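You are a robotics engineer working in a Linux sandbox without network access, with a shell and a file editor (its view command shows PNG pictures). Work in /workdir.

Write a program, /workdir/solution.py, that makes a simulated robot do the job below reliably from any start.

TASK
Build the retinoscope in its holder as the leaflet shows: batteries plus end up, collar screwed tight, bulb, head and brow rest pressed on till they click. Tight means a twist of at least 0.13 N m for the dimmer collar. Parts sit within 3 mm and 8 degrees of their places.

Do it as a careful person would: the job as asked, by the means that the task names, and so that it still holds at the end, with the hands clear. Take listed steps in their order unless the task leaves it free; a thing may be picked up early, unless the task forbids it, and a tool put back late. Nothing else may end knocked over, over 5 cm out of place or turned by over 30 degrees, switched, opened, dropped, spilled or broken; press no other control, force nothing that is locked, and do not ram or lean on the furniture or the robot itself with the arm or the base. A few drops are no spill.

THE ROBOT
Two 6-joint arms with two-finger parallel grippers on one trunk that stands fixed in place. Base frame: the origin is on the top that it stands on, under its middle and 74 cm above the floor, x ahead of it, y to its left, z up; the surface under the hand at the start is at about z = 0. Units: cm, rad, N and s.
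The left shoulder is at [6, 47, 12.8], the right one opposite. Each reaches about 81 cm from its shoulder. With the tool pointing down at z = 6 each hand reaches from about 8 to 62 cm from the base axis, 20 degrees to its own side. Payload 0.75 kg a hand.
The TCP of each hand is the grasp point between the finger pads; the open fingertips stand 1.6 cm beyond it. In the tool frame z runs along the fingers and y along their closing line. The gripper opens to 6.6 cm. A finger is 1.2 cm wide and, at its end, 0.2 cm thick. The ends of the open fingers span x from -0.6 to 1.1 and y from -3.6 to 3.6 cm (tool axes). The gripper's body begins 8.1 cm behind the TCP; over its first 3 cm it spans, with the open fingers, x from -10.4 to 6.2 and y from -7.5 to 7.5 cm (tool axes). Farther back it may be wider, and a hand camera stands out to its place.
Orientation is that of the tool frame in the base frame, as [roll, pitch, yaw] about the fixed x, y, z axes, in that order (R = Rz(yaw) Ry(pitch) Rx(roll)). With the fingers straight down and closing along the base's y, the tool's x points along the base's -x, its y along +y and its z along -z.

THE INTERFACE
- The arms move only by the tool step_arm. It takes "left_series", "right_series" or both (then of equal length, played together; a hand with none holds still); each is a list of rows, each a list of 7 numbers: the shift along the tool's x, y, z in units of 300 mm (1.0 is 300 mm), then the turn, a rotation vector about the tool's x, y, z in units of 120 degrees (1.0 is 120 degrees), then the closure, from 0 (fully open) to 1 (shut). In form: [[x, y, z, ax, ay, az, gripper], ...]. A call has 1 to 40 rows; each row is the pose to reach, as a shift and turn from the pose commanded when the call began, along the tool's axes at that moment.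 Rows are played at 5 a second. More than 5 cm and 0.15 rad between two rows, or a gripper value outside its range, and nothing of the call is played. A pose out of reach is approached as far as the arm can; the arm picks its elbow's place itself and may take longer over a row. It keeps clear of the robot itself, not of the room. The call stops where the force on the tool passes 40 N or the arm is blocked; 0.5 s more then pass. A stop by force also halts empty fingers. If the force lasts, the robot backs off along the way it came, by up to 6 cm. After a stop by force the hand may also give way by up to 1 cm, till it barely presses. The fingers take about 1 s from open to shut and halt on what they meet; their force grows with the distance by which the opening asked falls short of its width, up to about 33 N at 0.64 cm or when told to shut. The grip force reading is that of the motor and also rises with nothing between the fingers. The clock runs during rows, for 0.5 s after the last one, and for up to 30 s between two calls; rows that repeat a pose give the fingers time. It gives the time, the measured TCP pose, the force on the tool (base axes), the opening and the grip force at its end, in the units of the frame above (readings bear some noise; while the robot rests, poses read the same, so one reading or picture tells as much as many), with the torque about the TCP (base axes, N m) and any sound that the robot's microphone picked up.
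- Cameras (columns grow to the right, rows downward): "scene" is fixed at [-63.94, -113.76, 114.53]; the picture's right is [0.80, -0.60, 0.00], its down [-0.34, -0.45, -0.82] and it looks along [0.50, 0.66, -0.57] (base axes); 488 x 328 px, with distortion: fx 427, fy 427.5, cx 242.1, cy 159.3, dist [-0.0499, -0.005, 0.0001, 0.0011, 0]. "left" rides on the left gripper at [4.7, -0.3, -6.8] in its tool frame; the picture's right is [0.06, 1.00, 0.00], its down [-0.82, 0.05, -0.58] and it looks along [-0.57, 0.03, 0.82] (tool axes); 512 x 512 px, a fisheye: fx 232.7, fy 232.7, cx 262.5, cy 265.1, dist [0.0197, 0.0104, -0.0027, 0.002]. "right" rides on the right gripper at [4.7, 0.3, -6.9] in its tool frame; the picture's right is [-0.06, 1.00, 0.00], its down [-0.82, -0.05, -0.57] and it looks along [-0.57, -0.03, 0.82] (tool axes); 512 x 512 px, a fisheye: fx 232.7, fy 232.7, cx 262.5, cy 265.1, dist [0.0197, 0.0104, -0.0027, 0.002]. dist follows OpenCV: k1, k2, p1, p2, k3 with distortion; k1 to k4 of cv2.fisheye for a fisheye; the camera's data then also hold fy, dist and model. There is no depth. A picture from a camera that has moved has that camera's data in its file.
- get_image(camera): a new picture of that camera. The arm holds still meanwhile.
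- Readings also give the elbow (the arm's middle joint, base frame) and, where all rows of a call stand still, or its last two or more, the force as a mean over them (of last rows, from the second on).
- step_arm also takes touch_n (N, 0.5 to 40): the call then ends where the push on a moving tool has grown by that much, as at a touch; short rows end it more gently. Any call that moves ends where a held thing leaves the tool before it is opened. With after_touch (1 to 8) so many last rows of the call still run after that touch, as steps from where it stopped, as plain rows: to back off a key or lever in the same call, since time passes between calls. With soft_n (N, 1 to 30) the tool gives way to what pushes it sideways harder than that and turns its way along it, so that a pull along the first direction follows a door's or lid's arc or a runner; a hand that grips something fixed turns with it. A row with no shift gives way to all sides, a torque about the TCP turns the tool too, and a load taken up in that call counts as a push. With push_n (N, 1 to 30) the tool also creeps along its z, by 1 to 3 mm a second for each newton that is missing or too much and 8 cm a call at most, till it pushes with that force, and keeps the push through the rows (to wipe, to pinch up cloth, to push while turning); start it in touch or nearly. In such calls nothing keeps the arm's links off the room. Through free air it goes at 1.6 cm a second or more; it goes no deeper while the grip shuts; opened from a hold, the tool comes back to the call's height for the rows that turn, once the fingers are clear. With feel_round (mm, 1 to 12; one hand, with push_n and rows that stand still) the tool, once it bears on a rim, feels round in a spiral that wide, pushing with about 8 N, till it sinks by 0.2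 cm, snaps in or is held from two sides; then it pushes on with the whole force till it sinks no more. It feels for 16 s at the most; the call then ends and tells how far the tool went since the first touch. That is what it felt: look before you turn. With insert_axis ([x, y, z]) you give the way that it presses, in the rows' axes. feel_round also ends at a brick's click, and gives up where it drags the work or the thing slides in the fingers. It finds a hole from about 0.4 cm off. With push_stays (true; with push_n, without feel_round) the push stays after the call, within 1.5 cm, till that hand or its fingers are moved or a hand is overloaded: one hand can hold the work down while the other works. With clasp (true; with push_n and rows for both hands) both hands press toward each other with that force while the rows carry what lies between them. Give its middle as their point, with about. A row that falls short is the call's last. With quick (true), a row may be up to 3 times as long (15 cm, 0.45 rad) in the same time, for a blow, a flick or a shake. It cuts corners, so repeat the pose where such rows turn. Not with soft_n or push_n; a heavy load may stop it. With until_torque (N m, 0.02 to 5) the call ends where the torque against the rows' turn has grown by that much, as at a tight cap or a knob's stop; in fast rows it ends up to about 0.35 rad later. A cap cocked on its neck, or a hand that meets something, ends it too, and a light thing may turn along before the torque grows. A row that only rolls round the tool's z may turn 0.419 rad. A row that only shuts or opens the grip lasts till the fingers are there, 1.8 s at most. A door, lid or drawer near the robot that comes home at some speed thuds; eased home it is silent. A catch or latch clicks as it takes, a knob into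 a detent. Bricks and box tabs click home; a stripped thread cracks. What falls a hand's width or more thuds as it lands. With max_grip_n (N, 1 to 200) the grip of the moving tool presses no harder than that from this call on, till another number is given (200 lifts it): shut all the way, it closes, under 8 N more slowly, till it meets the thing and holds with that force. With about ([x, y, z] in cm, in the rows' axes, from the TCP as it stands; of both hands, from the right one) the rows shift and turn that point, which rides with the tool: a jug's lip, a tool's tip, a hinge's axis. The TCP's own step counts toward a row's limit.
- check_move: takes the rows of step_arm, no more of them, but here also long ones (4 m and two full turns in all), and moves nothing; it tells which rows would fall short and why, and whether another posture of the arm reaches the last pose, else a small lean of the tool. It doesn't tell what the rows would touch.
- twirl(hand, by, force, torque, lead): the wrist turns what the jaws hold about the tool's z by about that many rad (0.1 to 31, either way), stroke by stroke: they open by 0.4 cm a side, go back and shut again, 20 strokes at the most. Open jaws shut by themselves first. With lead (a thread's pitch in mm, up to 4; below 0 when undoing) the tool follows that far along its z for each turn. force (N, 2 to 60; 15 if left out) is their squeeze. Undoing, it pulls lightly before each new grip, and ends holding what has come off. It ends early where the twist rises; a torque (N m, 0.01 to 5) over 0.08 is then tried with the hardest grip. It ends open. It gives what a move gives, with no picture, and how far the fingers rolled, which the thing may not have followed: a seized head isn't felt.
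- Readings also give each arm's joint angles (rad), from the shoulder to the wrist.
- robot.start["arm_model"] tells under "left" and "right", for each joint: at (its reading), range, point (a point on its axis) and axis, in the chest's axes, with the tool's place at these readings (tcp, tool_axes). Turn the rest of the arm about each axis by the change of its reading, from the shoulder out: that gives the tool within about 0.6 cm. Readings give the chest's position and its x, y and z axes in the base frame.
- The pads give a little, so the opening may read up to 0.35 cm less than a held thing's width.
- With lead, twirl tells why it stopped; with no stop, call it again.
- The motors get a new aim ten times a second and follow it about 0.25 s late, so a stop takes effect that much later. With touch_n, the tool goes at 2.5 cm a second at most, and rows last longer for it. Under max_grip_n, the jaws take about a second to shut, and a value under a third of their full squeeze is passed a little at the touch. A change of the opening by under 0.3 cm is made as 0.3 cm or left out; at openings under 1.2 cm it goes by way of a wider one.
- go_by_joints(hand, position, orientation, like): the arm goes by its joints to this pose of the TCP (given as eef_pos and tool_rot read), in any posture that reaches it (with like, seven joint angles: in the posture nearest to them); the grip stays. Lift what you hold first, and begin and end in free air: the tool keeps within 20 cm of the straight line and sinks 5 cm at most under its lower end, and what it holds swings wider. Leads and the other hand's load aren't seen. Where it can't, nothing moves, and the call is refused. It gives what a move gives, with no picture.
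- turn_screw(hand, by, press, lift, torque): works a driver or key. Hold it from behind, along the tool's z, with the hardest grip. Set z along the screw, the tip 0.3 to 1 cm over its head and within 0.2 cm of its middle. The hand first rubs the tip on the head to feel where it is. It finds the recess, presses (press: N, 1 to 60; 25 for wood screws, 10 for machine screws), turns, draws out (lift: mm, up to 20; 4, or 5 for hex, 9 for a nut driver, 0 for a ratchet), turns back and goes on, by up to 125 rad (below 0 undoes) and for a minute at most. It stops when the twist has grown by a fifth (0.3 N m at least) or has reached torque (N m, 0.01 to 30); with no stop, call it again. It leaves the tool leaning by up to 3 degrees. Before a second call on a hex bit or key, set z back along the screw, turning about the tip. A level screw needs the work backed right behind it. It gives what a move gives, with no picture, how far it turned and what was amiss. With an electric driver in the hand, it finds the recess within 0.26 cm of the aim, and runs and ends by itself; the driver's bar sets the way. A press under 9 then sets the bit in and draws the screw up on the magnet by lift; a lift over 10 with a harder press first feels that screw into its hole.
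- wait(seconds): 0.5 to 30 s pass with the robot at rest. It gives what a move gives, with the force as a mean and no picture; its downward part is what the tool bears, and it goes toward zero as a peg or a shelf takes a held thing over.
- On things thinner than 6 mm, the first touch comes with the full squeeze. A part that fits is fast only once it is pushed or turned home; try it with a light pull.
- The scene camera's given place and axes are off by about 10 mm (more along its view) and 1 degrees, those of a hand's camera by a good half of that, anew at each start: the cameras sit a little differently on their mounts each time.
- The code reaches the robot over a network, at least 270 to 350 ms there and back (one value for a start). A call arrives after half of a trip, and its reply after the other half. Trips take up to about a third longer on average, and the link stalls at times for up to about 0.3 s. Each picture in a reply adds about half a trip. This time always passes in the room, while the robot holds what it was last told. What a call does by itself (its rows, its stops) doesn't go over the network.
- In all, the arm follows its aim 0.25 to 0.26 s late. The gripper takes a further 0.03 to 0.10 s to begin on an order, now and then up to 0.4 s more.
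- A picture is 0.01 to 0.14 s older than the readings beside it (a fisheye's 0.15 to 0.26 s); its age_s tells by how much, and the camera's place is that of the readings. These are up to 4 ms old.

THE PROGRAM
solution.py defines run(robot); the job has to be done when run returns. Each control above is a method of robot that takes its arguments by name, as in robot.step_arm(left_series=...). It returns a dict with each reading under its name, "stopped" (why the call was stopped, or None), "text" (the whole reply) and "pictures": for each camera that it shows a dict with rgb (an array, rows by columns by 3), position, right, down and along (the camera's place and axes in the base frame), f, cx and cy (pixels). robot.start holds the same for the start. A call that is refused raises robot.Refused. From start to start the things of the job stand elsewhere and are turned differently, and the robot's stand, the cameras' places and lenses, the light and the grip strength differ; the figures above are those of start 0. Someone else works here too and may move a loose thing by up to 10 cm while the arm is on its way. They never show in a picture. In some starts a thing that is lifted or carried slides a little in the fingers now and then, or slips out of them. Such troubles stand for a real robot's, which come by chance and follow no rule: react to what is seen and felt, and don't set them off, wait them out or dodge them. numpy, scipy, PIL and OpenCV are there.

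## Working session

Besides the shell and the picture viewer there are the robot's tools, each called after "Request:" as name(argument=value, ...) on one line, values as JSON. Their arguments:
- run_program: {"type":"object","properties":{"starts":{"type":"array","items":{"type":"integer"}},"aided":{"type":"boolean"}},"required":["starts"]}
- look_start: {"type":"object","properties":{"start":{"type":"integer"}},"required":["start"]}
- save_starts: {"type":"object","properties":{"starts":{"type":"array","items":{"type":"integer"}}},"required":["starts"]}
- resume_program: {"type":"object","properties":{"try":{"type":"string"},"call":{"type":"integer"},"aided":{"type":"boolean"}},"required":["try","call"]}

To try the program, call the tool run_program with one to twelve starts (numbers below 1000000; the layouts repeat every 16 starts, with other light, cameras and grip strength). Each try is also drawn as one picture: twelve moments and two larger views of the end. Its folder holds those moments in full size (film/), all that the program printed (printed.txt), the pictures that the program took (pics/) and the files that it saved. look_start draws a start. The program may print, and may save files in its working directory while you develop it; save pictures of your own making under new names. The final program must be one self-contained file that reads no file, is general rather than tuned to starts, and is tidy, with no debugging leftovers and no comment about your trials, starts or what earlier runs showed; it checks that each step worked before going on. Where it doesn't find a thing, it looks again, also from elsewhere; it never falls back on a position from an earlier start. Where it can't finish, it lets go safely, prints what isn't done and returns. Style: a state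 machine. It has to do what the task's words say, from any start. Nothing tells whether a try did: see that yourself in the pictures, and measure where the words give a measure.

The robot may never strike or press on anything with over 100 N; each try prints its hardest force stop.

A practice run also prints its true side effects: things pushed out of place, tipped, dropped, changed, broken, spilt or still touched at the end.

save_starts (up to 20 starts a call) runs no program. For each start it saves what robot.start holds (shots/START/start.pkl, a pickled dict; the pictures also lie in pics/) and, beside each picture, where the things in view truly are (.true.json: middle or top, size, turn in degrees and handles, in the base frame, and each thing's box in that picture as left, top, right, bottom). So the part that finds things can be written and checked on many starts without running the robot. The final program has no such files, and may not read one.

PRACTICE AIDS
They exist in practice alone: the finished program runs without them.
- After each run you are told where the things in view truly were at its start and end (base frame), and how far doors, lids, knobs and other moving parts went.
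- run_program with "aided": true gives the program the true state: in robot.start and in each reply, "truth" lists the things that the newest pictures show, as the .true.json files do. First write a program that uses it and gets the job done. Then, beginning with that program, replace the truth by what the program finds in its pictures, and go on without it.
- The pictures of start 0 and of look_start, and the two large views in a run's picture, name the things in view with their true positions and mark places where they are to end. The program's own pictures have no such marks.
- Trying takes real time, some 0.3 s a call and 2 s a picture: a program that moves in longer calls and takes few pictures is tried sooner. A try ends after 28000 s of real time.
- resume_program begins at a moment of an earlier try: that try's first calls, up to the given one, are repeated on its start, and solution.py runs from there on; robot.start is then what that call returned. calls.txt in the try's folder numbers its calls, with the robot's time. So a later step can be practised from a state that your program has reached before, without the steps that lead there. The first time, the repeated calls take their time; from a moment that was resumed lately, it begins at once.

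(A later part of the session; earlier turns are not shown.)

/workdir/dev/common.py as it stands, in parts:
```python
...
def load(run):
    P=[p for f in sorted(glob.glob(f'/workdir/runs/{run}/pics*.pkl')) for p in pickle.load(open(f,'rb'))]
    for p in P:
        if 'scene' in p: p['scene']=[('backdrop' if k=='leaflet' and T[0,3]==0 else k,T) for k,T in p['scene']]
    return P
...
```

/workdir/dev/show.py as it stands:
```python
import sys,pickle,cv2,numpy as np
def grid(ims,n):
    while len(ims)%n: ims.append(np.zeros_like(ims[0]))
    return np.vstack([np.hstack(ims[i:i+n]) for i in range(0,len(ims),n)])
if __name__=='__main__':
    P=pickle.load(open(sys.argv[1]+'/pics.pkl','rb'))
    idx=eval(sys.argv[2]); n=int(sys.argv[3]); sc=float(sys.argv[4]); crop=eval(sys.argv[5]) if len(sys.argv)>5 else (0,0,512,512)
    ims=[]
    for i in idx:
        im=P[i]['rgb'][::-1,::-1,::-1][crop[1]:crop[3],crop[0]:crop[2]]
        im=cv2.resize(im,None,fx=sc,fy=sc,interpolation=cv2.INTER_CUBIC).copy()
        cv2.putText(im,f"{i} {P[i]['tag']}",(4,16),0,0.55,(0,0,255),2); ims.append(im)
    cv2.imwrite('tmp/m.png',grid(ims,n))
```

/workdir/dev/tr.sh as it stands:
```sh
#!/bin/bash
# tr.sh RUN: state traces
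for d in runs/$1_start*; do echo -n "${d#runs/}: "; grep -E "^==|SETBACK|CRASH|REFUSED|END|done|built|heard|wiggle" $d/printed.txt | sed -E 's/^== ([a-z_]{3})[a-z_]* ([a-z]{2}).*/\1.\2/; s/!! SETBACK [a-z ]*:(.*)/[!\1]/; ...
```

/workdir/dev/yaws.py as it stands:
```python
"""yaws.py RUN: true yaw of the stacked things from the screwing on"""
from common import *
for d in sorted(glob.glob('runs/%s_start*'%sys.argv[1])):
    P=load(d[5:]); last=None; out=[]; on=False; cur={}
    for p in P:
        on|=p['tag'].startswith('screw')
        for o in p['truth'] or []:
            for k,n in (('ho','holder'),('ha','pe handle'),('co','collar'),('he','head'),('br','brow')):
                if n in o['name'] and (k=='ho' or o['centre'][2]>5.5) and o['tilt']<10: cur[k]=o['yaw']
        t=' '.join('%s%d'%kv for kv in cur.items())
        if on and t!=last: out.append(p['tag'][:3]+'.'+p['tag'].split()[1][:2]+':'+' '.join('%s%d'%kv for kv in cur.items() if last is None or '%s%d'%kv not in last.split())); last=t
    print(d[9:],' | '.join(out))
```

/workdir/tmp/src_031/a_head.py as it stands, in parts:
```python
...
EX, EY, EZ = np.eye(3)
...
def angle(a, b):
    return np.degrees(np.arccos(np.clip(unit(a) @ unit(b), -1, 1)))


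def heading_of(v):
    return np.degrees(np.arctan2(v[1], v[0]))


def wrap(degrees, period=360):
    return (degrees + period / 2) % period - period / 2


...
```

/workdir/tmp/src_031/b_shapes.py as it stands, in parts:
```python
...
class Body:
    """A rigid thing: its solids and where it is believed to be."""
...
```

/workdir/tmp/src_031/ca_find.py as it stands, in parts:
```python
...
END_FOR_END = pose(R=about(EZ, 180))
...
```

```bash
cd /workdir; export OMP_NUM_THREADS=1 OPENBLAS_NUM_THREADS=1; bash dev/tr.sh 031; python dev/yaws.py 031 | tail -30; python dev/terr.py 031 | tail -20
```

```text
031_start35: sea.ha HA ~~~ chk BA chk BA ~ chk CO chk scr.co BU-stage BU chk pre.bu <snap> chk SL ~ chk HE chk pre.he <snap> chk BR chk pre.br <snap> chk The retinoscope is built. END t1233 

031_start36: sea.ha HA ~~ chk BA ~ chk BA ~ chk loc.co pic.co [! not held as it should be] rec.co sea.co CO ~ chk scr.co loc.bu [! something else has been moved] sea.bu BU <snap> chk SL ~ chk HE ~ chk pre.he <snap> chk BR-stage BR chk pre.br <snap> chk The retinoscope is built. END t1458 

031_start45: sea.ha HA ~ chk BA ~ chk BA-stage BA-stage BA ~~ chk CO ~ chk scr.co BU ~ <snap> chk SL ~ chk HE-stage HE ~ chk pre.he <snap> chk BR chk pre.br <snap> chk The retinoscope is built. END t1331 

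031_start47: sea.ha HA ~ chk BA ~ chk BA ~ chk CO ~ chk scr.co BU ~ <snap> chk SL ~ chk HE ~ chk pre.he <snap> chk BR ~~~~~~~~ <thud> chk [! not seen on the instrument] sea.br BR-stage BR chk [! it faces the wrong way] pic.br car.br ins.br ~ chk [! it faces the wrong way] pic.br car.br ins.br chk pre.br <snap> chk The retinoscope is built. END t1583 

031_start48: sea.ha HA-stage loc.ha pic.ha [! the fingers did not get round it] rec.ha sea.ha HA ~ chk BA ~ chk BA ~ chk CO ~ chk scr.co BU ~ chk pre.bu <snap> chk SL ~ chk HE-stage HE ~ chk pre.he <snap> chk BR-stage BR chk pre.br <snap> chk The retinoscope is built. END t1457 

031_start49: sea.ha HA ~ chk BA ~ chk BA-stage BA ~ chk CO ~ chk scr.co BU-stage loc.bu pic.bu [! not where it was] loc.bu [! seen at another place] BU chk pre.bu <snap> chk SL ~ chk HE-stage HE ~ chk pre.he <snap> chk BR chk [! it faces the wrong way] pic.br car.br set.br BR chk pre.br <snap> chk The retinoscope is built. END t1598 

031_start50: sea.ha HA ~~ chk BA ~ chk BA ~ chk CO chk scr.co loc.bu sea.bu [! not seen on the table] sea.bu [! not seen on the table] sea.bu [! not seen on the table] sea.bu BU <snap> chk SL ~ chk HE-stage HE chk pre.he <snap> chk BR-stage BR ~~~ chk pre.br <snap> chk The retinoscope is built. END t1472 

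031_start53: sea.ha HA ~ chk loc.ba pic.ba car.ba [! the right hand did not get to its place] rec.ba sea.ba BA-stage loc.ba pic.ba car.ba [! the left hand did not get to its place] rec.ba sea.ba BA ~~ chk BA ~ chk CO ~ chk scr.co BU <snap> chk SL ~ chk HE chk pre.he <snap> chk BR chk pre.br <snap> chk The retinoscope is built. END t1396 

031_start54: sea.ha HA-stage HA-stage HA ~~ chk BA ~ chk BA ~ chk CO chk scr.co BU ~ <snap> <pop> chk pre.bu <snap> chk SL ~ chk HE chk pre.he <snap> chk BR chk pre.br <snap> chk The retinoscope is built. END t1370 

031_start57: sea.ha HA ~ chk BA ~ chk BA ~ chk CO ~ chk scr.co loc.bu sea.bu [! not seen on the table] sea.bu [! not seen on the table] sea.bu [! not seen on the table] sea.bu BU <snap> chk SL ~ chk HE ~ chk pre.he <snap> chk BR-stage BR ~~~~~~~~ wit.br car.br ins.br ~~~~~~~~ wit.br car.br ins.br ~~~~~~~~ wit.br car.br ins.br ~~~~~~~~ wit.br [! it does not go in] rec.br set.br BR chk pre.br <snap> chk The retinoscope is built. END t1790 

031_start59: sea.ha HA ~ chk BA ~ chk BA ~ chk CO ~ chk scr.co BU-stage BU-stage BU-stage BU ~ chk pre.bu <snap> chk SL ~ chk HE ~~ chk pre.he <snap> chk BR-stage BR chk pre.br <snap> chk The retinoscope is built. END t1484 

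031_start60: sea.ha HA ~ chk BA ~ chk BA ~ chk CO ~ chk scr.co BU-stage BU chk pre.bu <snap> chk SL ~ chk HE ~ chk pre.he <snap> chk loc.br pic.br [! the fingers did not get round it] rec.br sea.br BR-stage BR chk pre.br <snap> chk The retinoscope is built. END t1450 

start35 scr.co:ho-160 ha20 co-160 | loc.bu:ha16 co-176 | ins.bu:ha17 co-175 | che.bu:ha18 co-173 | car.he:he-90 | car.he:he-159 | ins.he:he-160 | che.he:he-159 | che.he:ha19 | car.br:br-89 | car.br:br-159
start36 scr.co:ho-44 ha78 co146 | loc.bu:ha71 co131 | ins.bu:ha72 | ins.sl:ha74 co134 | car.he:he-50 | ins.he:ha75 co135 he-48 | che.he:ha76 he-46 | car.br:br-44 | che.br:br-45 | che.br:ha75 br-44
start45 scr.co:ho48 ha-72 co-94 | loc.bu:ha-76 co-86 | ins.bu:ha-75 co-85 | che.bu:co-84 | ins.sl:ha-76 co-86 | che.sl:ha-75 co-85 | car.he:he51 | ins.he:co-84 | che.he:he50 | che.he:ha-74 he49 | car.br:br48 | che.br:ha-75 br47 | che.br:ha-74
start47 scr.co:ho132 ha132 co-42 | loc.bu:ha127 co-47 | ins.bu:ha128 co-45 | ins.sl:ha129 | car.he:he131 | ins.he:ha130 co-43 | car.br:br131 | ins.br:ha131 co-42 he132 | che.br:ha132 | car.br:br-47 | ins.br:ha131 br-48 | che.br:br-47 | car.br:br132
start48 scr.co:ho9 ha-171 co-164 | loc.bu:ha-175 co-174 | ins.bu:ha-174 co-173 | che.bu:ha-173 co-172 | car.he:he9 | ins.he:ha-172 co-171 | che.he:ha-173 co-172 | che.he:he8 | car.br:br9 | ins.br:br8 | che.br:br9 | che.br:ha-172 co-171 he9
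start49 scr.co:ho31 ha-150 co-48 | loc.bu:ha-154 co-44 | che.bu:ha-152 co-42 | ins.sl:ha-153 co-43 | car.he:he31 | ins.he:ha-151 co-42 he30 | che.he:ha-150 co-41 | car.br:br-148 | ins.br:br-149 | che.br:he31 br-150 | car.br:br30 | ins.br:br31 | che.br:br30 | che.br:co-40 br31
start50 scr.co:ho75 ha-103 co-27 | sea.bu:ha-109 | ins.bu:ha-108 co-26 | ins.sl:ha-107 co-25 | car.he:he79 | ins.he:co-24 he76 | che.he:ha-106 he75 | car.br:br74 | ins.br:ha-105 co-22 he76 br75 | che.br:co-23 br76 | che.br:co-22
start53 scr.co:ho119 ha-57 co-142 | loc.bu:ha-65 co-136 | che.bu:ha-64 co-135 | car.he:he120 | che.he:he122 | car.br:br12 | car.br:br120 | ins.br:br122
start54 scr.co:ho-103 ha17 co-35 | loc.bu:ha12 co-31 | ins.bu:ha13 co-30 | che.bu:ha14 co-29 | ins.sl:ha15 co-28 | car.he:he-90 | car.he:he-102 | ins.he:he-103 | car.br:br-91 | car.br:br-103 | che.br:br-104
start57 scr.co:ho51 ha110 co64 | sea.bu:ho50 ha106 co61 | ins.bu:ha107 | che.bu:ha110 co65 | ins.sl:ha109 co64 | car.he:he51 | ins.he:ha110 co65 he50 | che.he:he49 | car.br:br50 | ins.br:br49 | car.br:br51 | ins.br:ha111 br49 | car.br:br50 | ins.br:he50 br49 | car.br:he49 | car.br:br51 | ins.br:co66 he50 br49 | loc.br:co65 he49 | car.br:br51 | ins.br:br50 | che.br:he50
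start59 scr.co:ho-60 ha-56 co-156 | loc.bu:ha-64 co-167 | ins.bu:co-166 | che.bu:ha-62 co-165 | che.bu:ha-61 co-164 | ins.sl:ha-63 co-165 | car.he:he-91 | car.he:he-60 | ins.he:ha-60 co-163 | che.he:co-162 | car.br:br-60
start60 scr.co:ho42 ha107 co17 | loc.bu:ha98 co18 | che.bu:ha100 co19 | ins.sl:ha99 | car.he:he-86 | car.he:he43 | ins.he:ha100 co20 | che.he:he42 | che.he:he43 | car.br:br43 | ins.br:br42 | che.br:br40
handle     12 sight,out,side,z,|xy|,|perp| [-0.02 -0.01  0.02  0.05  0.08  0.08] [0.07 0.07 0.06 0.05 0.04 0.04] 
battery    24 sight,out,side,z,|xy|,|perp| [-0.07 -0.01  0.03  0.08  0.1   0.09] [0.07 0.07 0.1  0.05 0.08 0.07] 53l:0.40 59r:0.23
collar     12 sight,out,side,z,|xy|,|perp| [ 0.01  0.06 -0.    0.03  0.08  0.07] [0.09 0.04 0.03 0.08 0.02 0.03] 
bulb       12 sight,out,side,z,|xy|,|perp| [ 0.01  0.06  0.01 -0.    0.09  0.08] [0.05 0.05 0.06 0.03 0.04 0.03] 
sleeve     12 sight,out,side,z,|xy|,|perp| [-0.03 -0.01  0.03  0.03  0.08  0.08] [0.04 0.08 0.05 0.04 0.05 0.05] 
head       12 sight,out,side,z,|xy|,|perp| [-0.11 -0.1   0.05  0.02  0.16  0.1 ] [0.07 0.09 0.1  0.05 0.07 0.05] 36r:0.22 45l:0.22 48l:0.31 53r:0.22
brow rest  20 sight,out,side,z,|xy|,|perp| [ 0.07 -0.02  0.   -0.07  0.13  0.12] [0.17 0.13 0.08 0.14 0.07 0.04] 35r:0.20 47l:0.29 49l:0.23 50l:0.21 53r:0.24
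```

```bash
cd /workdir; awk '/^== locate brow/{f=1} f' runs/031_start47/printed.txt | cut -c1-190 | head -120
```

```text
== locate brow rest t1015 call 422
  #70 r arm 0.08/0.2 marks [0.53 0.50] w6.60
  #71 r arm 0.06/0.1 marks [0.51 0.45] w6.60
  facing +0.42 sum 0.21 brow rest [4.8 -21.6 1.5] y16 t90 /y16 t90 err [0.28 -0.12 -0.03]
  found 0.38 0.45 brow rest [4.8 -21.6 1.5] y16 t90 /y16 t90 err [0.28 -0.12 -0.03]
== pick brow rest t1036 call 428
  leg r 106/20->-137/-69 w4.4 c5.5 final
  #72 r arm 0.06/0.1 marks [0.53 0.59] w5.70
     refit 0.02/2.4 0.35 brow rest [4.9 -21.5 1.5] y18 t90 /y16 t90 err [0.33 -0.10 -0.03]
     approach [-0.06 0.05 -0.10] 0.2
     glide [0.10 -0.04 0.11] 0.5 F[0 0 5]
== carry brow rest t1074 call 440
  #73 r arm 0.07/0.2 marks [0.53 0.00] w4.09
     mv 0.01/0.3 sup 26 0.53 brow rest [5.0 -21.4 5.8] y18 t90 /y18 t90 err [0.26 -0.09 -0.02]
  #74 r arm 0.16/0.3 marks [0.45 0.51] w4.09
     mv 0.20/1.0 sup 25 0.52 brow rest [18.4 10.7 23.8] y132 t1 /y131 t1 err [0.11 0.14 -0.22]
     mv 0.13/0.2 sup 32 0.45 head [18.4 10.6 17.5] y132 t0 /y131 t0 err [-0.03 0.05 -0.09]
     height 22.97 rise -0.12
== insert brow rest t1082 call 443
     approach [-0.09 -0.03 -0.03] 0.4
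     glide [-0.06 0.09 0.54] 0.6 F[1 -3 5]
     wiggle [-0.13 -0.01 20.81] F4 w4.28
     wiggle [-0.10 0.00 20.83] F3 w4.28
     wiggle [-0.03 0.01 20.85] F3 w4.28
     wiggle [0.04 0.00 20.87] F4 w4.28
     wiggle [-0.03 -0.09 20.84] F4 w4.28
     wiggle [-0.03 0.03 20.89] F4 w4.28
     wiggle [0.06 0.02 20.89] F4 w4.28
     wiggle [-0.06 0.01 20.85] F4 w4.28
  #75 r arm 0.19/0.3 marks [0.45 0.47] w4.28
     mv 0.19/0.2 sup 20 0.46 brow rest [18.1 10.4 21.6] y132 t1 /y131 t1 err [0.06 0.15 -0.28]
     mv 0.36/1.2 sup 20 0.51 head [18.7 10.7 17.6] y132 t1 /y132 t1 err [0.04 0.07 -0.02]
     height 20.74 rise -0.04
      ~1126 {'max_grip_n': 200} heard: thud
== check brow rest t1129 call 462
  #76 l arm 0.10/0.2 marks [0.46 0.29] w6.60
  #77 l arm 0.07/0.1 marks [0.36 0.35] w6.60
  mounted 0.18 z22.28 aside 0.16 brow rest [18.5 10.7 23.3] y134 t3 /y61 t180 err [-8.97 -7.38 22.41]
!! SETBACK brow rest: not seen on the instrument
== search brow rest t1149 call 467
  marks afresh False True [0.55 0.36]
  marks [14.2 -14.2 1.4] y-91 [18.4 10.6 1.7] y132 gauge [-0.33  0.14 -0.02]
  parts brow rest [27.0 18.4 0.7] t109 0.35 |
== locate brow rest t1188 call 485
  #86 l arm 0.11/0.2 marks [0.54 0.27] w6.60
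  #87 l arm 0.13/0.2 marks [0.49 0.26] w6.60
  facing +1.10 sum 0.40 brow rest [27.4 18.2 0.9] y61 t180 /y61 t180 err [-0.09 0.08 0.02]
  found 0.38 0.52 brow rest [27.4 18.2 0.9] y61 t180 /y61 t180 err [-0.09 0.08 0.02]
== pick brow rest t1212 call 490
  leg l -28/49->-150/-39 w4.4 c3.7 stage t89 [9 18]
  #88 l arm 0.11/0.1 marks [0.38 0.13] w5.70
     refit 0.30/0.2 0.27 brow rest [27.2 18.4 0.9] y61 t180 /y61 t180 err [-0.32 0.27 0.02]
  weak holder 22 0.15
     approach [0.07 -0.07 0.05] 0.2
     glide [0.02 0.12 0.13] 0.1 F[-4 6 3]
== carry brow rest t1263 call 508
  #89 l arm 0.12/0.2 marks [0.26 0.15] w4.09
     mv 0.17/1.9 sup 16 0.34 brow rest [27.3 18.5 5.1] y61 t178 /y61 t180 err [-0.26 0.40 -0.03]
  #90 l arm 0.14/0.3 marks [0.00 0.28] w4.09
     mv 0.15/0.2 sup 18 0.37 brow rest [10.0 17.7 3.8] y-59 t88 /y-60 t89 err [-0.13 0.02 0.16]
     mv 0.22/0.7 sup 0 0.00 head [18.5 10.8 17.6] y132 t1 /y132 t0 err [0.01 0.21 0.01]
     height 3.81 rise -0.01
== set_down brow rest t1275 call 512
     approach [-0.03 0.08 0.04] 0.6
     glide [0.02 0.11 0.31] 0.9 F[-2 1 12]
== locate brow rest t1293 call 522
  #91 l arm 0.14/0.3 marks [0.49 0.27] w6.60
  #92 l arm 0.06/0.1 marks [0.40 0.23] w6.60
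  facing -0.47 sum 0.16 brow rest [10.2 18.0 0.7] y-59 t90 /y-60 t90 err [-0.02 0.03 0.03]
  found 0.36 0.42 brow rest [10.2 18.0 0.7] y-59 t90 /y-60 t90 err [-0.02 0.03 0.03]
== pick brow rest t1309 call 527
  leg l 30/-45->-137/45 w4.4 c2.8 final
  #93 l arm 0.07/0.1 marks [0.40 0.30] w5.70
     refit 0.04/0.6 0.34 brow rest [10.1 17.9 0.7] y-59 t90 /y-60 t90 err [-0.04 0.00 0.03]
     approach [-0.13 -0.02 -0.09] 0.4
     glide [0.00 0.01 0.17] 0.3 F[2 -0 4]
== carry brow rest t1349 call 544
  #94 l arm 0.04/0.1 marks [0.39 0.44] w4.09
     mv 0.09/0.1 sup 19 0.43 brow rest [10.1 18.0 4.8] y-59 t89 /y-60 t90 err [-0.18 0.07 -0.01]
  #95 l arm 0.08/0.3 marks [0.48 0.39] w4.09
     mv 0.08/0.9 sup 21 0.46 brow rest [18.4 10.4 23.9] y132 t1 /y131 t0 err [-0.09 0.09 0.01]
     mv 0.12/0.1 sup 33 0.43 head [18.4 10.6 17.5] y132 t0 /y132 t0 err [-0.10 -0.01 -0.09]
     height 23.10 rise -0.12
== insert brow rest t1360 call 548
     approach [-0.01 -0.05 0.02] 0.1
     glide [-0.01 -0.05 0.27] 0.5 F[4 -3 9]
  #96 l arm 0.10/0.2 marks [0.49 0.35] w4.28
     mv 0.29/1.5 sup 11 0.31 brow rest [18.5 10.6 21.2] y132 t1 /y131 t1 err [-0.01 0.14 -0.17]
     mv 0.16/0.5 sup 23 0.38 head [18.4 10.5 17.5] y132 t0 /y132 t0 err [-0.09 -0.01 -0.08]
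     height 20.41 rise -0.10
== check brow rest t1380 call 559
  #97 l arm 0.06/0.2 marks [0.46 0.29] w6.57
  #98 l arm 0.04/0.2 marks [0.36 0.33] w6.57
  mounted 0.39 z20.48 aside 0.20 brow rest [18.5 10.8 21.5] y130 t0 /y131 t0 err [0.06 0.22 0.13]
  facing -0.20 sum 0.03 FLIPPED brow rest [18.5 10.8 21.5] y-49 t0 /y131 t0 err [0.06 0.22 0.13]
!! SETBACK brow rest: it faces the wrong way
== pick brow rest t1391 call 564
  leg l 40/0->-137/0 w4.4 c0.8 final
  #99 l arm 0.04/0.2 marks [0.32 0.51] w5.67
     refit 0.01/0.2 0.36 brow rest [18.5 10.8 21.5] y-49 t0 /y131 t0 err [0.05 0.23 0.13]
     approach [-0.04 0.05 0.07] 0.1
     glide [-0.04 0.05 0.09] 0.2 F[2 -8 4]
== carry brow rest t1416 call 576
  #100 l arm 0.04/0.1 marks [0.36 0.51] w4.28
     mv 0.14/1.0 sup 17 0.43 brow rest [18.5 10.9 25.7] y-49 t1 /y131 t0 err [0.04 0.25 -0.01]
  #101 l arm 0.06/0.1 marks [0.50 0.48] w4.28
     mv 0.08/0.4 sup 17 0.43 brow rest [18.4 10.6 23.6] y132 t2 /y-47 t1 err [-0.02 0.06 -0.07]
     mv 0.05/0.2 sup 26 0.40 head [18.4 10.7 17.6] y132 t0 /y132 t0 err [-0.05 0.05 -0.01]
     height 22.74 rise -0.03
== insert brow rest t1423 call 579
     approach [-0.03 0.08 0.17] 0.1
     glide [0.09 -0.08 0.34] 0.5 F[2 -6 5]
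     wiggle [-0.08 -0.15 20.45] F10 w4.28
  #102 l arm 0.07/0.2 marks [0.52 0.49] w4.28
     mv 0.09/0.1 sup 10 0.36 brow rest [18.4 10.5 21.3] y132 t1 /y-48 t2 err [-0.10 0.11 -0.09]
     mv 0.07/0.2 sup 17 0.35 head [18.4 10.6 17.6] y132 t0 /y132 t0 err [-0.04 0.06 0.00]
     height 20.40 rise -0.02
== check brow rest t1453 call 596
  #103 l arm 0.12/0.2 marks [0.46 0.31] w6.57
  #104 l arm 0.04/0.2 marks [0.36 0.34] w6.57
```

```bash
cd /workdir; grep -H "facing" runs/031_start*/printed.txt | grep "brow" | sed -E 's/runs.031_start//; s/.printed.txt://' | cut -c1-130
```

```text
35  facing +0.65 sum 0.32 brow rest [6.5 -24.8 1.7] y-90 t0 /y-89 t0 err [-0.24 0.02 -0.08]
35  facing +0.29 sum 0.40 brow rest [15.3 1.2 21.4] y-158 t1 /y-159 t0 err [-0.02 0.08 0.05]
36  facing +0.72 sum 0.36 brow rest [5.5 -15.0 1.5] y-112 t90 /y-114 t90 err [0.14 -0.23 0.03]
36  facing +0.93 sum 0.40 brow rest [28.3 -3.0 0.7] y149 t90 /y150 t90 err [0.14 0.07 0.03]
36  facing +1.06 sum 0.40 brow rest [17.7 6.9 21.4] y-44 t1 /y-45 t0 err [-0.01 0.05 0.04]
45  facing -0.18 sum 0.09 FLIPPED brow rest [8.3 -16.5 1.5] y176 t90 /y176 t90 err [0.19 -0.18 0.03]
45  facing +0.88 sum 0.40 brow rest [19.1 6.2 21.4] y47 t1 /y47 t0 err [0.01 0.06 0.02]
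47  facing +0.42 sum 0.21 brow rest [4.8 -21.6 1.5] y16 t90 /y16 t90 err [0.28 -0.12 -0.03]
47  facing +1.10 sum 0.40 brow rest [27.4 18.2 0.9] y61 t180 /y61 t180 err [-0.09 0.08 0.02]
47  facing -0.47 sum 0.16 brow rest [10.2 18.0 0.7] y-59 t90 /y-60 t90 err [-0.02 0.03 0.03]
47  facing -0.20 sum 0.03 FLIPPED brow rest [18.5 10.8 21.5] y-49 t0 /y131 t0 err [0.06 0.22 0.13]
47  facing -1.04 sum 0.40 FLIPPED brow rest [18.4 10.8 21.5] y-47 t0 /y-47 t0 err [-0.03 0.26 0.17]
47  facing -0.10 sum 0.30 brow rest [18.5 10.8 21.5] y131 t1 /y132 t0 err [0.05 0.22 0.10]
48  facing +0.83 sum 0.40 brow rest [7.5 -18.0 1.5] y14 t90 /y14 t90 err [0.04 0.03 0.03]
48  facing +0.43 sum 0.40 brow rest [28.1 -3.0 0.7] y150 t90 /y150 t90 err [0.02 -0.06 0.03]
48  facing +1.36 sum 0.40 brow rest [18.9 5.6 21.4] y10 t2 /y9 t0 err [0.13 0.06 -0.03]
49  facing -0.04 sum 0.02 FLIPPED brow rest [12.5 -19.5 1.5] y46 t90 /y-133 t90 err [-0.03 -0.02 0.03]
49  facing -0.56 sum 0.40 FLIPPED brow rest [16.7 8.8 21.4] y-149 t2 /y-150 t0 err [0.15 0.11 0.03]
49  facing +0.43 sum 0.40 brow rest [9.8 17.3 0.9] y0 t0 /y0 t0 err [-0.05 -0.03 0.02]
49  facing +0.46 sum 0.40 brow rest [16.6 8.9 21.4] y31 t1 /y30 t0 err [0.06 0.14 -0.03]
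50  facing +1.31 sum 0.40 brow rest [6.6 -23.3 1.5] y1 t90 /y-1 t90 err [0.48 -0.27 0.03]
50  facing -0.17 sum 0.32 brow rest [27.9 -3.0 0.7] y-89 t90 /y-91 t90 err [0.08 -0.06 0.03]
50  facing +0.55 sum 0.40 brow rest [20.3 9.0 21.5] y76 t2 /y76 t0 err [-0.01 0.08 0.15]
53  facing +1.46 sum 0.40 brow rest [15.4 -21.0 1.7] y14 t0 /y13 t0 err [0.28 -0.02 0.02]
53  facing +0.13 sum 0.40 brow rest [19.7 7.3 21.4] y121 t0 /y122 t0 err [-0.03 0.16 -0.02]
54  facing +0.50 sum 0.25 brow rest [8.1 -20.2 1.7] y-89 t0 /y-90 t0 err [0.33 -0.23 -0.08]
54  facing +0.82 sum 0.40 brow rest [21.0 11.3 21.5] y-102 t1 /y-103 t0 err [0.02 0.09 0.08]
57  facing +0.63 sum 0.31 brow rest [19.6 -26.0 0.9] y0 t180 /y-1 t180 err [-0.31 -0.06 0.02]
57  facing -0.27 sum 0.18 brow rest [29.3 -14.4 0.7] y29 t90 /y30 t90 err [-0.10 -0.15 0.03]
57  facing +1.43 sum 0.40 brow rest [29.0 -13.9 0.7] y91 t90 /y91 t90 err [-0.14 -0.13 0.03]
57  facing +0.77 sum 0.40 brow rest [20.0 12.7 21.4] y50 t1 /y50 t0 err [-0.05 0.07 0.06]
59  facing +1.38 sum 0.40 brow rest [12.6 -23.5 1.4] y31 t106 /y31 t109 err [-0.05 0.05 0.12]
59  facing +0.60 sum 0.40 brow rest [27.9 -3.2 0.7] y151 t90 /y151 t90 err [-0.06 0.03 0.03]
59  facing +0.72 sum 0.40 brow rest [21.8 9.5 21.4] y-59 t1 /y-60 t0 err [0.04 0.13 0.06]
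60  facing -0.66 sum 0.33 FLIPPED brow rest [6.0 -31.6 1.5] y-88 t90 /y-90 t90 err [0.38 -0.14 0.03]
60  facing -0.43 sum 0.22 FLIPPED brow rest [6.0 -31.1 1.5] y-89 t90 /y-90 t90 err [0.29 -0.15 0.03]
60  facing +0.07 sum 0.25 brow rest [28.4 -2.9 0.7] y150 t90 /y149 t90 err [0.06 -0.00 0.03]
60  facing +0.22 sum 0.40 brow rest [15.9 -2.6 21.4] y41 t1 /y40 t0 err [-0.01 0.08 0.05]
```

```bash
cd /workdir; sed -n '/^class Patch/,/^def turn_foot/p' src/ca_find.py; cat dev/ttab.py; sed -n '/brow/,+14p' src/b_shapes.py | head -80
```

```text
class Patch:
    """The pixels of a view around the brow rest, to be compared with a shaded drawing of it."""

    def __init__(self, view, part, scene):
        scale = view.f[0] / np.linalg.norm(part.centre - view.centre)
        grid = np.mgrid[-3.6 * scale:3.6 * scale:0.5, -3.6 * scale:3.6 * scale:0.5].T + view.project(part.centre)
        self.view, self.shape, self.rays = view, grid.shape[:2], view.rays(grid).reshape(-1, 3)
        self.depth, self.paint, _ = view.cast(self.rays, scene + view.blockers)
        around = Body('around', part.T, [Solid(softened(5.4, 2.9, 1.0, 1.0, -0.25, 2.65, 0.9), 'grey', spacing=9)])
        self.keep = (view.inside(grid) & (view.cast(self.rays, [around])[2] == 0).reshape(self.shape))[::2, ::2]
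        self.seen = view.sample(view.rgb, grid)[::2, ::2][self.keep] + 5.0

    def misses(self, part):
        """What is left of each pixel's colour, once the light on each surface is chosen to fit."""
        depth, paint, owner = self.view.cast(self.rays, [part])
        own = (owner == 0) & (depth < self.depth + 0.1)
        points = self.view.centre + self.rays * np.where(own, depth, np.minimum(self.depth, 99))[:, None]
        normals = unit(cross(*np.gradient(points.reshape(*self.shape, 3), axis=(0, 1)))).reshape(-1, 3)
        local = abs(carry(inv(part.T), points) - [0, 0, 1.2])
        shade = np.exp(-np.linalg.norm(np.maximum(local - [1.9, 0.4, 0.4], 0), axis=1))[:, None]
        albedo = own * np.where(paint == PAINT['steel'], 1.3, 1)
        terms = [albedo[:, None] * np.c_[own, normals, normals[:, 2:] ** [2, 3]]]
        ground = np.c_[shade ** [0, 1, 3], shade * unit(points - part.centre)[:, :2]]
        terms += [(~own & (self.paint == k))[:, None] * ground for k in np.unique(self.paint)]
        terms = cv2.GaussianBlur(np.float32(np.hstack(terms)).reshape(*self.shape, -1), (0, 0), 2.8)[::2, ::2][self.keep]
        weighted = terms * (150 / self.seen.mean(1, keepdims=True)) ** GAMMA
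        light = np.linalg.solve(weighted.T @ terms + 0.01 * np.eye(terms.shape[1]), weighted.T @ (self.seen / 150) ** GAMMA)
        return (150 * np.maximum(terms @ light, 0) ** (1 / GAMMA) - self.seen) / 20


class Drawing:
    """Compares poses of the brow rest, which have nearly one outline, by how like the views its drawing is."""

    def __init__(self, part, views, scene):
        self.part, self.marks = part, marks_of(scene)
        self.patches = [Patch(view, part, scene) for view in views]

    def misses(self, T):
        return np.vstack([patch.misses(Body(self.part.kind, T)) for patch in self.patches])

    def polished(self, T):
        """What is left to miss next to T, the pose there, and how its ends look: 1 as drawn, -1 exchanged."""
        def moved(d):
            return shifted(turned(T, turn(0.035 * d[3:6]), carry(T, 1.2 * EZ)), 0.05 * d[:3])

        drawn, exchanged = self.misses(T), self.misses(T @ END_FOR_END)
        J = np.array([self.misses(moved(d)) - self.misses(moved(-d)) for d in np.eye(6)] + [drawn - exchanged]) / 2
        left = miss = (drawn + exchanged) / 2
        for _ in range(4):
            weighted = (J / (1 + (left ** 2).sum(1, keepdims=True))).reshape(7, -1)
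            step = -np.linalg.solve(weighted @ J.reshape(7, -1).T + np.eye(7), weighted @ miss.ravel())
            left = miss + np.tensordot(step, J, 1)
        sunk = max(-clearance(self.part.kind, moved(step), self.marks) - 0.15, 0)
        return np.log1p((left ** 2).sum(1)).sum() + 1500 * sunk, moved(step), step[6]

    def find_tab(self):
        """The pose with the tab on the side where it is."""
        poses = [self.part.T @ turned(pose(), about(EX, x), 1.2 * EZ) for x in (0, 90, 180, 270)]
        for count in (4, 4, 2):
            poses = [T for _, T, _ in sorted(map(self.polished, poses[:count]), key=lambda p: p[0])]
        flat = laid_flat(self.part.kind, poses[0], self.marks)
        return poses[0] if flat is None else flat

    def lead(self):
        return self.polished(self.polished(self.part.T)[1])[2]


def frontal(head, eye):
    """The cosine of the angle under which the eye sees the face with the peephole; below 0 it sees the lens."""
    return unit(carry(inv(head.T), eye) - 4.9 * EZ)[1]


def lens_lead(head, view, scene):
    """Above 0 if the bright ring on the face that the view shows is as large as it should be on that side."""
    cosine = frontal(head, view.centre)
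    side, light = np.sign(cosine), []
    for radius in (0.43, 0.93):
        points = on_face(layer(circle(radius), 0), 1.25 * side, 4.9) + 0.1 * block(range(-2, 3), (0,), range(-2, 3))[:, None]
        pixels = view.project(carry(head.T, points))
        light.append(np.percentile(view.sample(view.rgb, pixels)[..., 0], 30, axis=1).max() + 12)
    seen = view.inside(pixels[12]) & (view.cast(view.rays(pixels[12]), [head] + scene + view.blockers)[2] == 0)
    return side * np.log(light[0] / light[1]) if abs(cosine) > 0.45 and seen.mean() > 0.8 else 0.0


def turn_foot(handle, views, scene):
from td import *
C=pickle.load(open('tmp/ends.pkl','rb')); pairs=[]; k=0
while k<len(C)-1:
    a,b=C[k],C[k+1]
    if a['tag']==b['tag']!='check' and a['name'].split(':')[0]==b['name'].split(':')[0] and int(b['name'].split(':')[1])==int(a['name'].split(':')[1])+1: pairs.append((a,b)); k+=2
    else: k+=1
def g(ab):
    P=[c['p'] for c in ab]; B=[Body(*b) for b in P[1]['scene']]; b=B.pop(P[1]['target']); V=views(P,[0,1]); T0=b.T
    f=Search(b.kind,[Evidence(v,B) for v in V],B).best(shifted(T0,[0.3,-0.2,0])); t=time.time()
    T=Drawing(f,V,B).find_tab(); t=time.time()-t
    f.T=T if T[:3,0]@T0[:3,0]>0 else T@END_FOR_END
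    o=[o for o in P[1]['truth'] if 'brow' in o['name']][0]
    return '%-10s t%3.0f/%3.0f dy%4.0f gap %.2f %3.0f lead %5.2f %.0fs'%(ab[0]['name'],angle(f.axis,EZ),o['tilt'],wrap(heading_of(f.T[:3,0])-o['yaw']),np.linalg.norm(f.centre-carry(T0,f.middle)),gap(f.T,T0)[1],Drawing(f,V,B).lead(),t)
import multiprocessing as mp
with mp.Pool(2) as pool: print('\n'.join(pool.map(g,pairs)))
    'brow rest': [Solid(prism(oblong(1.1, 0.55), 0, 0.6), 'steel'),
                  Solid(softened(4.38, 1.41, 0.69, 0.36, 0.6, 1.8, 0.22), 'grey')],
}


def block(x, y, z):
    return np.array([[a, b, c] for a in x for b in y for c in z], float)


# In the tool frame; a finger's y counts from its pad.
FINGER_TIP = np.vstack([block((-0.17, 0.89), (0, 0.02), (1.6,)), block((-1.52, 1.82), (0.28, 1.97), (-3,))])
FINGER_ROOT = np.vstack([FINGER_TIP[4:], block((-2.3, 2.4), (0.35, 2.8), (-4.8,)), block((-2.3, 2.4), (0.35, 3.0), (-8.1,))])
FINGERS = {side: [Solid(FINGER_TIP * [1, side, 1], 'hand', spacing=0.15), Solid(FINGER_ROOT * [1, side, 1], 'hand', exact=False)]
           for side in (1, -1)}
PALM = [Solid(block((-2.4, 2.4), (-7.5, 7.5), (-11.5, -8.1)), 'hand'),
```

```bash
cd /workdir; cat dev/zb.py | head -40; cat dev/td.py | head -40; cat dev/view.py | head -40
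```

```text
"""zb.py kind tagword half(cm) size ncols wire RUN..: zooms on the target part"""
from td import *
kind,tag,half,size,n,wired=sys.argv[1],sys.argv[2],float(sys.argv[3]),int(sys.argv[4]),int(sys.argv[5]),int(sys.argv[6]); ims=[]
for run in sys.argv[7:]:
    run,_,only=run.partition(':'); P=load(run)
    for i,p in enumerate(P):
        if (i in eval('['+only+']') if only else p['tag']==tag+' '+kind) and p.get('target') is not None:
            v=views(P,[i])[0]; b=Body(*p['scene'][p['target']]); c=v.project(b.centre); h=half*v.f[0]/np.linalg.norm(b.centre-v.centre)
            im=overlay(v,[],c,h,size)
            if wired: wire(im,v,[b],c,h,size)
            o=[o for o in p['truth'] or [] if NAMES[kind] in o['name']]
            if o and kind in('head','brow rest'):
                s=1 if abs(wrap(heading_of(b.T[:3,0])-o[0]['yaw']))<90 else -1
                q=(c-v.project(carry(b.T,[2.8*s,0,1.2] if kind=='brow rest' else [0,-2.2*s,4.9])))*size/(2*h)+size/2; cv2.circle(im,tuple(int(x) for x in q),4,(0,0,255),-1)
            cv2.putText(im,f"{run[9:]}:{i}",(4,14),0,0.5,(0,0,255),1,cv2.LINE_AA); ims.append(im)
cv2.imwrite('tmp/m.png',grid(ims,min(n,len(ims))))
"""td.py s|i [kind] N..: offline detector test on recorded survey (s) / inspection (i) views"""
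from common import *
exec(source('abcdef'))
np.set_printoptions(linewidth=200,suppress=True,precision=2)
NAMES={'handle':'pe handle','battery':'battery','sleeve':'sleeve','collar':'collar','bulb':'bulb','head':'head','brow rest':'brow'}
def views(P,idx):
    V=[]
    for i in idx:
        p=P[i]; v=View(p); v.T=p['T']; v.tool=p['T']@inv(p['mount']); v.blockers=fingers_at(v.tool,p['width']); V.append(v)
    return V
def truth(P,idx):
    T={}
    for i in idx:
        for o in P[i]['truth'] or []: T[o['name'],tuple(o['centre'])]=o
    return list(T.values())
def gauge(P):
    T=truth(P,range(8)); B=[Body(*b) for b in P[7]['scene'] if b[0] in('board','holder')]
    O=[[o for o in T if n in o['name']][0] for n in('board','holder')]
    a=np.array([b.centre for b in B]); b=np.array([o['centre'] for o in O]); yaw=wrap(heading_of(b[1]-b[0])-heading_of(a[1]-a[0]))
    return turned(pose((b[0]-a[0])*[1,1,0]),about(EZ,yaw),b[0])
def check(b,T,G,fine=True):
    O=[o for o in T if NAMES[b.kind] in o['name']]
    if not O: return ' %s?'%b.kind
    c=carry(G,b.centre); o=min(O,key=lambda o:np.linalg.norm(c-o['centre'])); d=np.linalg.norm(c-o['centre']); t=angle(b.axis,EZ)
    dt=min(abs(t-o['tilt']),abs(180-t-o['tilt'])) if b.kind=='sleeve' else abs(t-o['tilt']); dy=wrap(heading_of((G@b.T)[:3,0])-o['yaw'],360/FOLDS.get(b.kind,1e9))
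    bad=d>0.3 or dt>4 or abs(dy)>4 and abs(b.T[2,0])<0.5 and (b.kind!='handle' or t<20) or b.share<0.28 if fine else d>1.0 or b.share<0.25
    return ' %s d%.1f t%d/%d dy%d (%.2f %.2f) |'%(b.kind,d,t,o['tilt'],dy,b.share,b.fill) if bad else ''
def runs(args): return [g[5:] for a in args for g in (sorted(glob.glob('runs/02[123]_start'+a)) if a.isdigit() else ['runs/'+a])]
if __name__=='__main__':
  kinds=[a for a in sys.argv[2:] if a in NAMES]
  for run in runs([a for a in sys.argv[2:] if a not in NAMES]):
    P=load(run); G=gauge(P); t=time.time(); out=''; LAY=[]
    if sys.argv[1]=='s':
        c=Cell.__new__(Cell); B=[Body(*b) for b in P[7]['scene']]; c.fixtures=B[:2]; c.board,c.holder=B[2:4]; c.stack=[]
        c.find_parts(views(P,range(8)),['battery']+list(CONSPICUOUS)); out=''.join(check(b,truth(P,range(8)),G,False) for b in c.loose)+' n=%d'%len(c.loose)
    else:
        for i in range(9,len(P),2):
            if 'target' not in P[i]: continue
            B=[Body(*b) for b in P[i]['scene']]; b=B.pop(P[i]['target'])
            if kinds and b.kind not in kinds: continue
"""view.py RUN idx [half] [size] [ncols] [before]: pictures with the believed scene drawn in"""
from common import *
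exec(source('abc'))
P=load(sys.argv[1]); idx=eval(sys.argv[2]); a=sys.argv[3:]+['']*5; half=int(a[0] or 150); size=int(a[1] or 400); n=int(a[2] or 4); ims=[]
for i in idx:
    p=P[i]; v=View(p); T,scene=p['before'] if a[3]=='b' else (p['T'],p['scene']); v.T=T; c=eval(a[4] or '(258,215)')
    im=overlay(v,[],c,half,size)
    if a[3]!='n': wire(im,v,[Body(k,T) for k,T in scene if k not in('mast','leaflet','backdrop','board') and v.faces(Body(k,T))],c,half,size)
    cv2.putText(im,f"{i} {p['tag']}",(4,14),0,0.5,(0,0,255),1,cv2.LINE_AA); ims.append(im)
cv2.imwrite('tmp/m.png',grid(ims,min(n,len(ims))))
```

```bash
cd /workdir; export OMP_NUM_THREADS=1 OPENBLAS_NUM_THREADS=1; python dev/zb.py "brow rest" check 3.3 260 6 0 031_start47:97,98,103,104,91,92 031_start53 031_start60 031_start48
```

```text
(no output)
```

View /workdir/tmp/m.png

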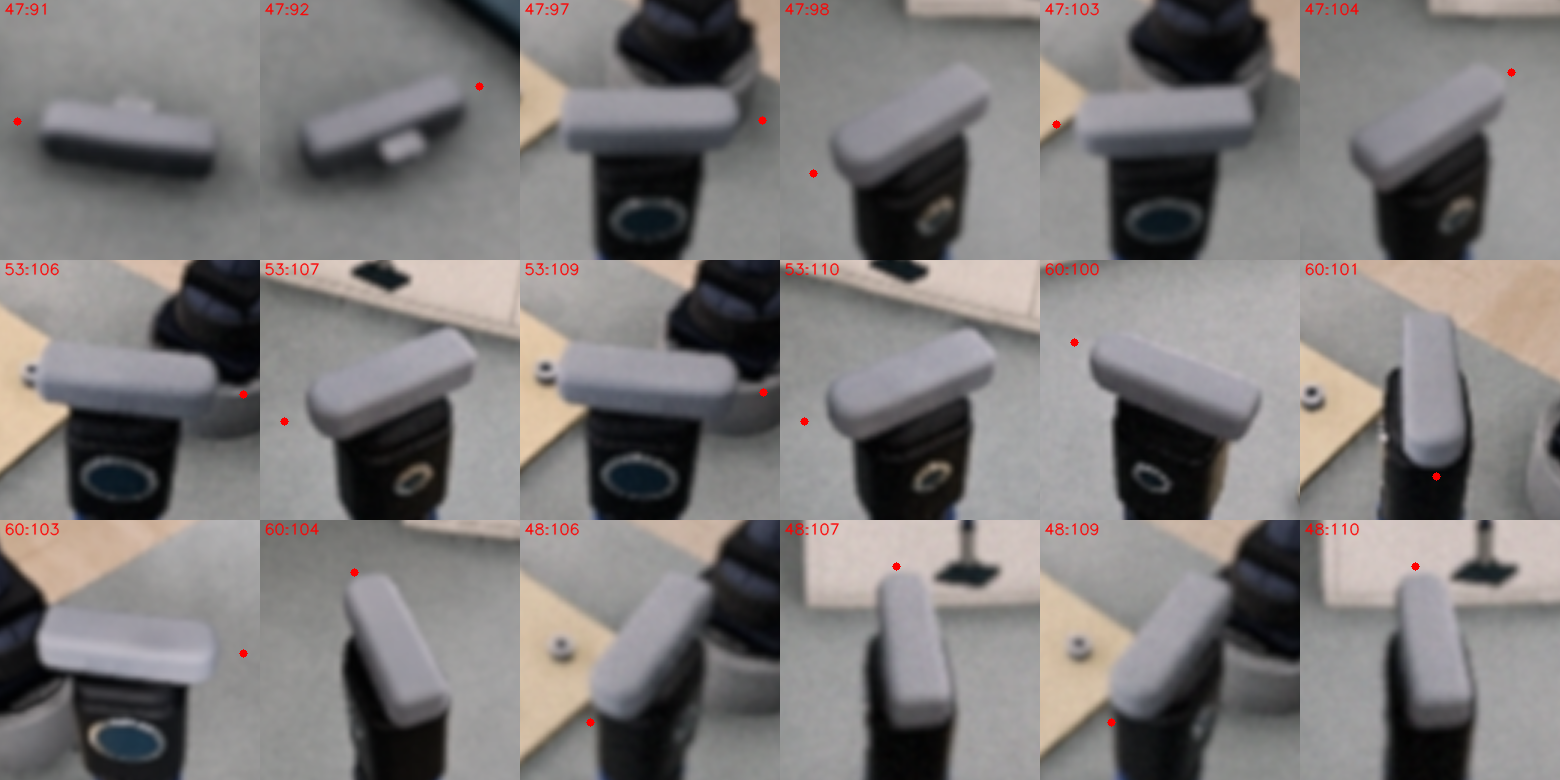

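```bash
cd /workdir; export OMP_NUM_THREADS=1 OPENBLAS_NUM_THREADS=1; ls runs | sed 's/_start.*//' | uniq -c | tail -9; cat dev/common.py | head -30
cat > dev/mkbrow.py <<'E'
from td import *
out=[]
for d in sorted(glob.glob('runs/02[6-9]_start*')+glob.glob('runs/03*_start*')):
    try: P=load(d[5:])
    except Exception as e: continue
    for i in range(1,len(P)):
        a,b=P[i-1],P[i]
        if a['tag']==b['tag'] and b['tag'] in('check brow rest','locate brow rest') and b.get('target') is not None and not (out and out[-1]['name']=='%s:%d'%(d[5:].replace('_start','/'),i-1)):
            o=[o for o in b['truth'] or [] if 'brow' in o['name']]
            body=Body(*b['scene'][b['target']])
            if not o or np.linalg.norm(body.centre-o[0]['centre'])>1.5 or abs(angle(body.axis,EZ)-o[0]['tilt'])>15: continue
            dy=wrap(heading_of(body.T[:3,0])-o[0]['yaw'])
            if abs(wrap(dy,180))>15: continue
            T=body.T if abs(dy)<90 else body.T@END_FOR_END
            out.append(dict(name='%s:%d'%(d[5:].replace('_start','/'),i),tag=b['tag'][:5],P=[a,b],T=T))
pickle.dump(out,open('tmp/brow.pkl','wb')); print(len(out),sum(o['tag']=='check' for o in out))
E
python dev/mkbrow.py
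```

```text
      7 023
      4 024
      4 025
      6 026
      6 027
     10 028
      3 029
     12 030
     12 031
import glob,pickle,sys,time,os
sys.path.insert(0,'/workdir/dev')
from show import grid
def source(parts='abc'):
    return ''.join(open(f).read() for f in sorted(glob.glob('/workdir/src/*.py')) if os.path.basename(f)[0] in parts)
def load(run):
    P=[p for f in sorted(glob.glob(f'/workdir/runs/{run}/pics*.pkl')) for p in pickle.load(open(f,'rb'))]
    for p in P:
        if 'scene' in p: p['scene']=[('backdrop' if k=='leaflet' and T[0,3]==0 else k,T) for k,T in p['scene']]
    return P
def tru(p,name,k=0): return [o for o in p['truth'] if name in o['name']][k]
def overlay(view,groups,centre=None,half=256,size=512,rgb=None,found=False):
    import numpy as np,cv2
    c=np.array([255.5,255.5]) if centre is None else np.array(centre); s=size/(2*half)
    M=np.array([[-s,0,s*c[0]+size/2],[0,-s,s*c[1]+size/2]])
    im=cv2.warpAffine(np.clip(view.rgb,0,255).astype(np.uint8)[:,:,::-1].copy(),M,(size,size),flags=cv2.INTER_CUBIC)
    for g in groups:
        if g.view is view:
            X=g.points@g.body.T[:3,:3].T+g.body.T[:3,3]
            for i,p in enumerate(view.project(X)):
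                q=M@np.r_[p,1]; t=1 if g.trust is None else g.trust[i]
                cv2.circle(im,(int(q[0]*16),int(q[1]*16)),20,(0,255,0) if t>0.3 else (0,0,255),-1,cv2.LINE_AA,4)
    return im
def wire(im,view,bodies,centre=None,half=256,size=512,col=(0,255,255)):
    import numpy as np,cv2
    c=np.array([255.5,255.5]) if centre is None else np.array(centre); s=size/(2*half)
    M=np.array([[-s,0,s*c[0]+size/2],[0,-s,s*c[1]+size/2]])
    for b in bodies:
        eye=(view.T[:3,3]-b.T[:3,3])@b.T[:3,:3]
        for so in b.solids:
92 49
```

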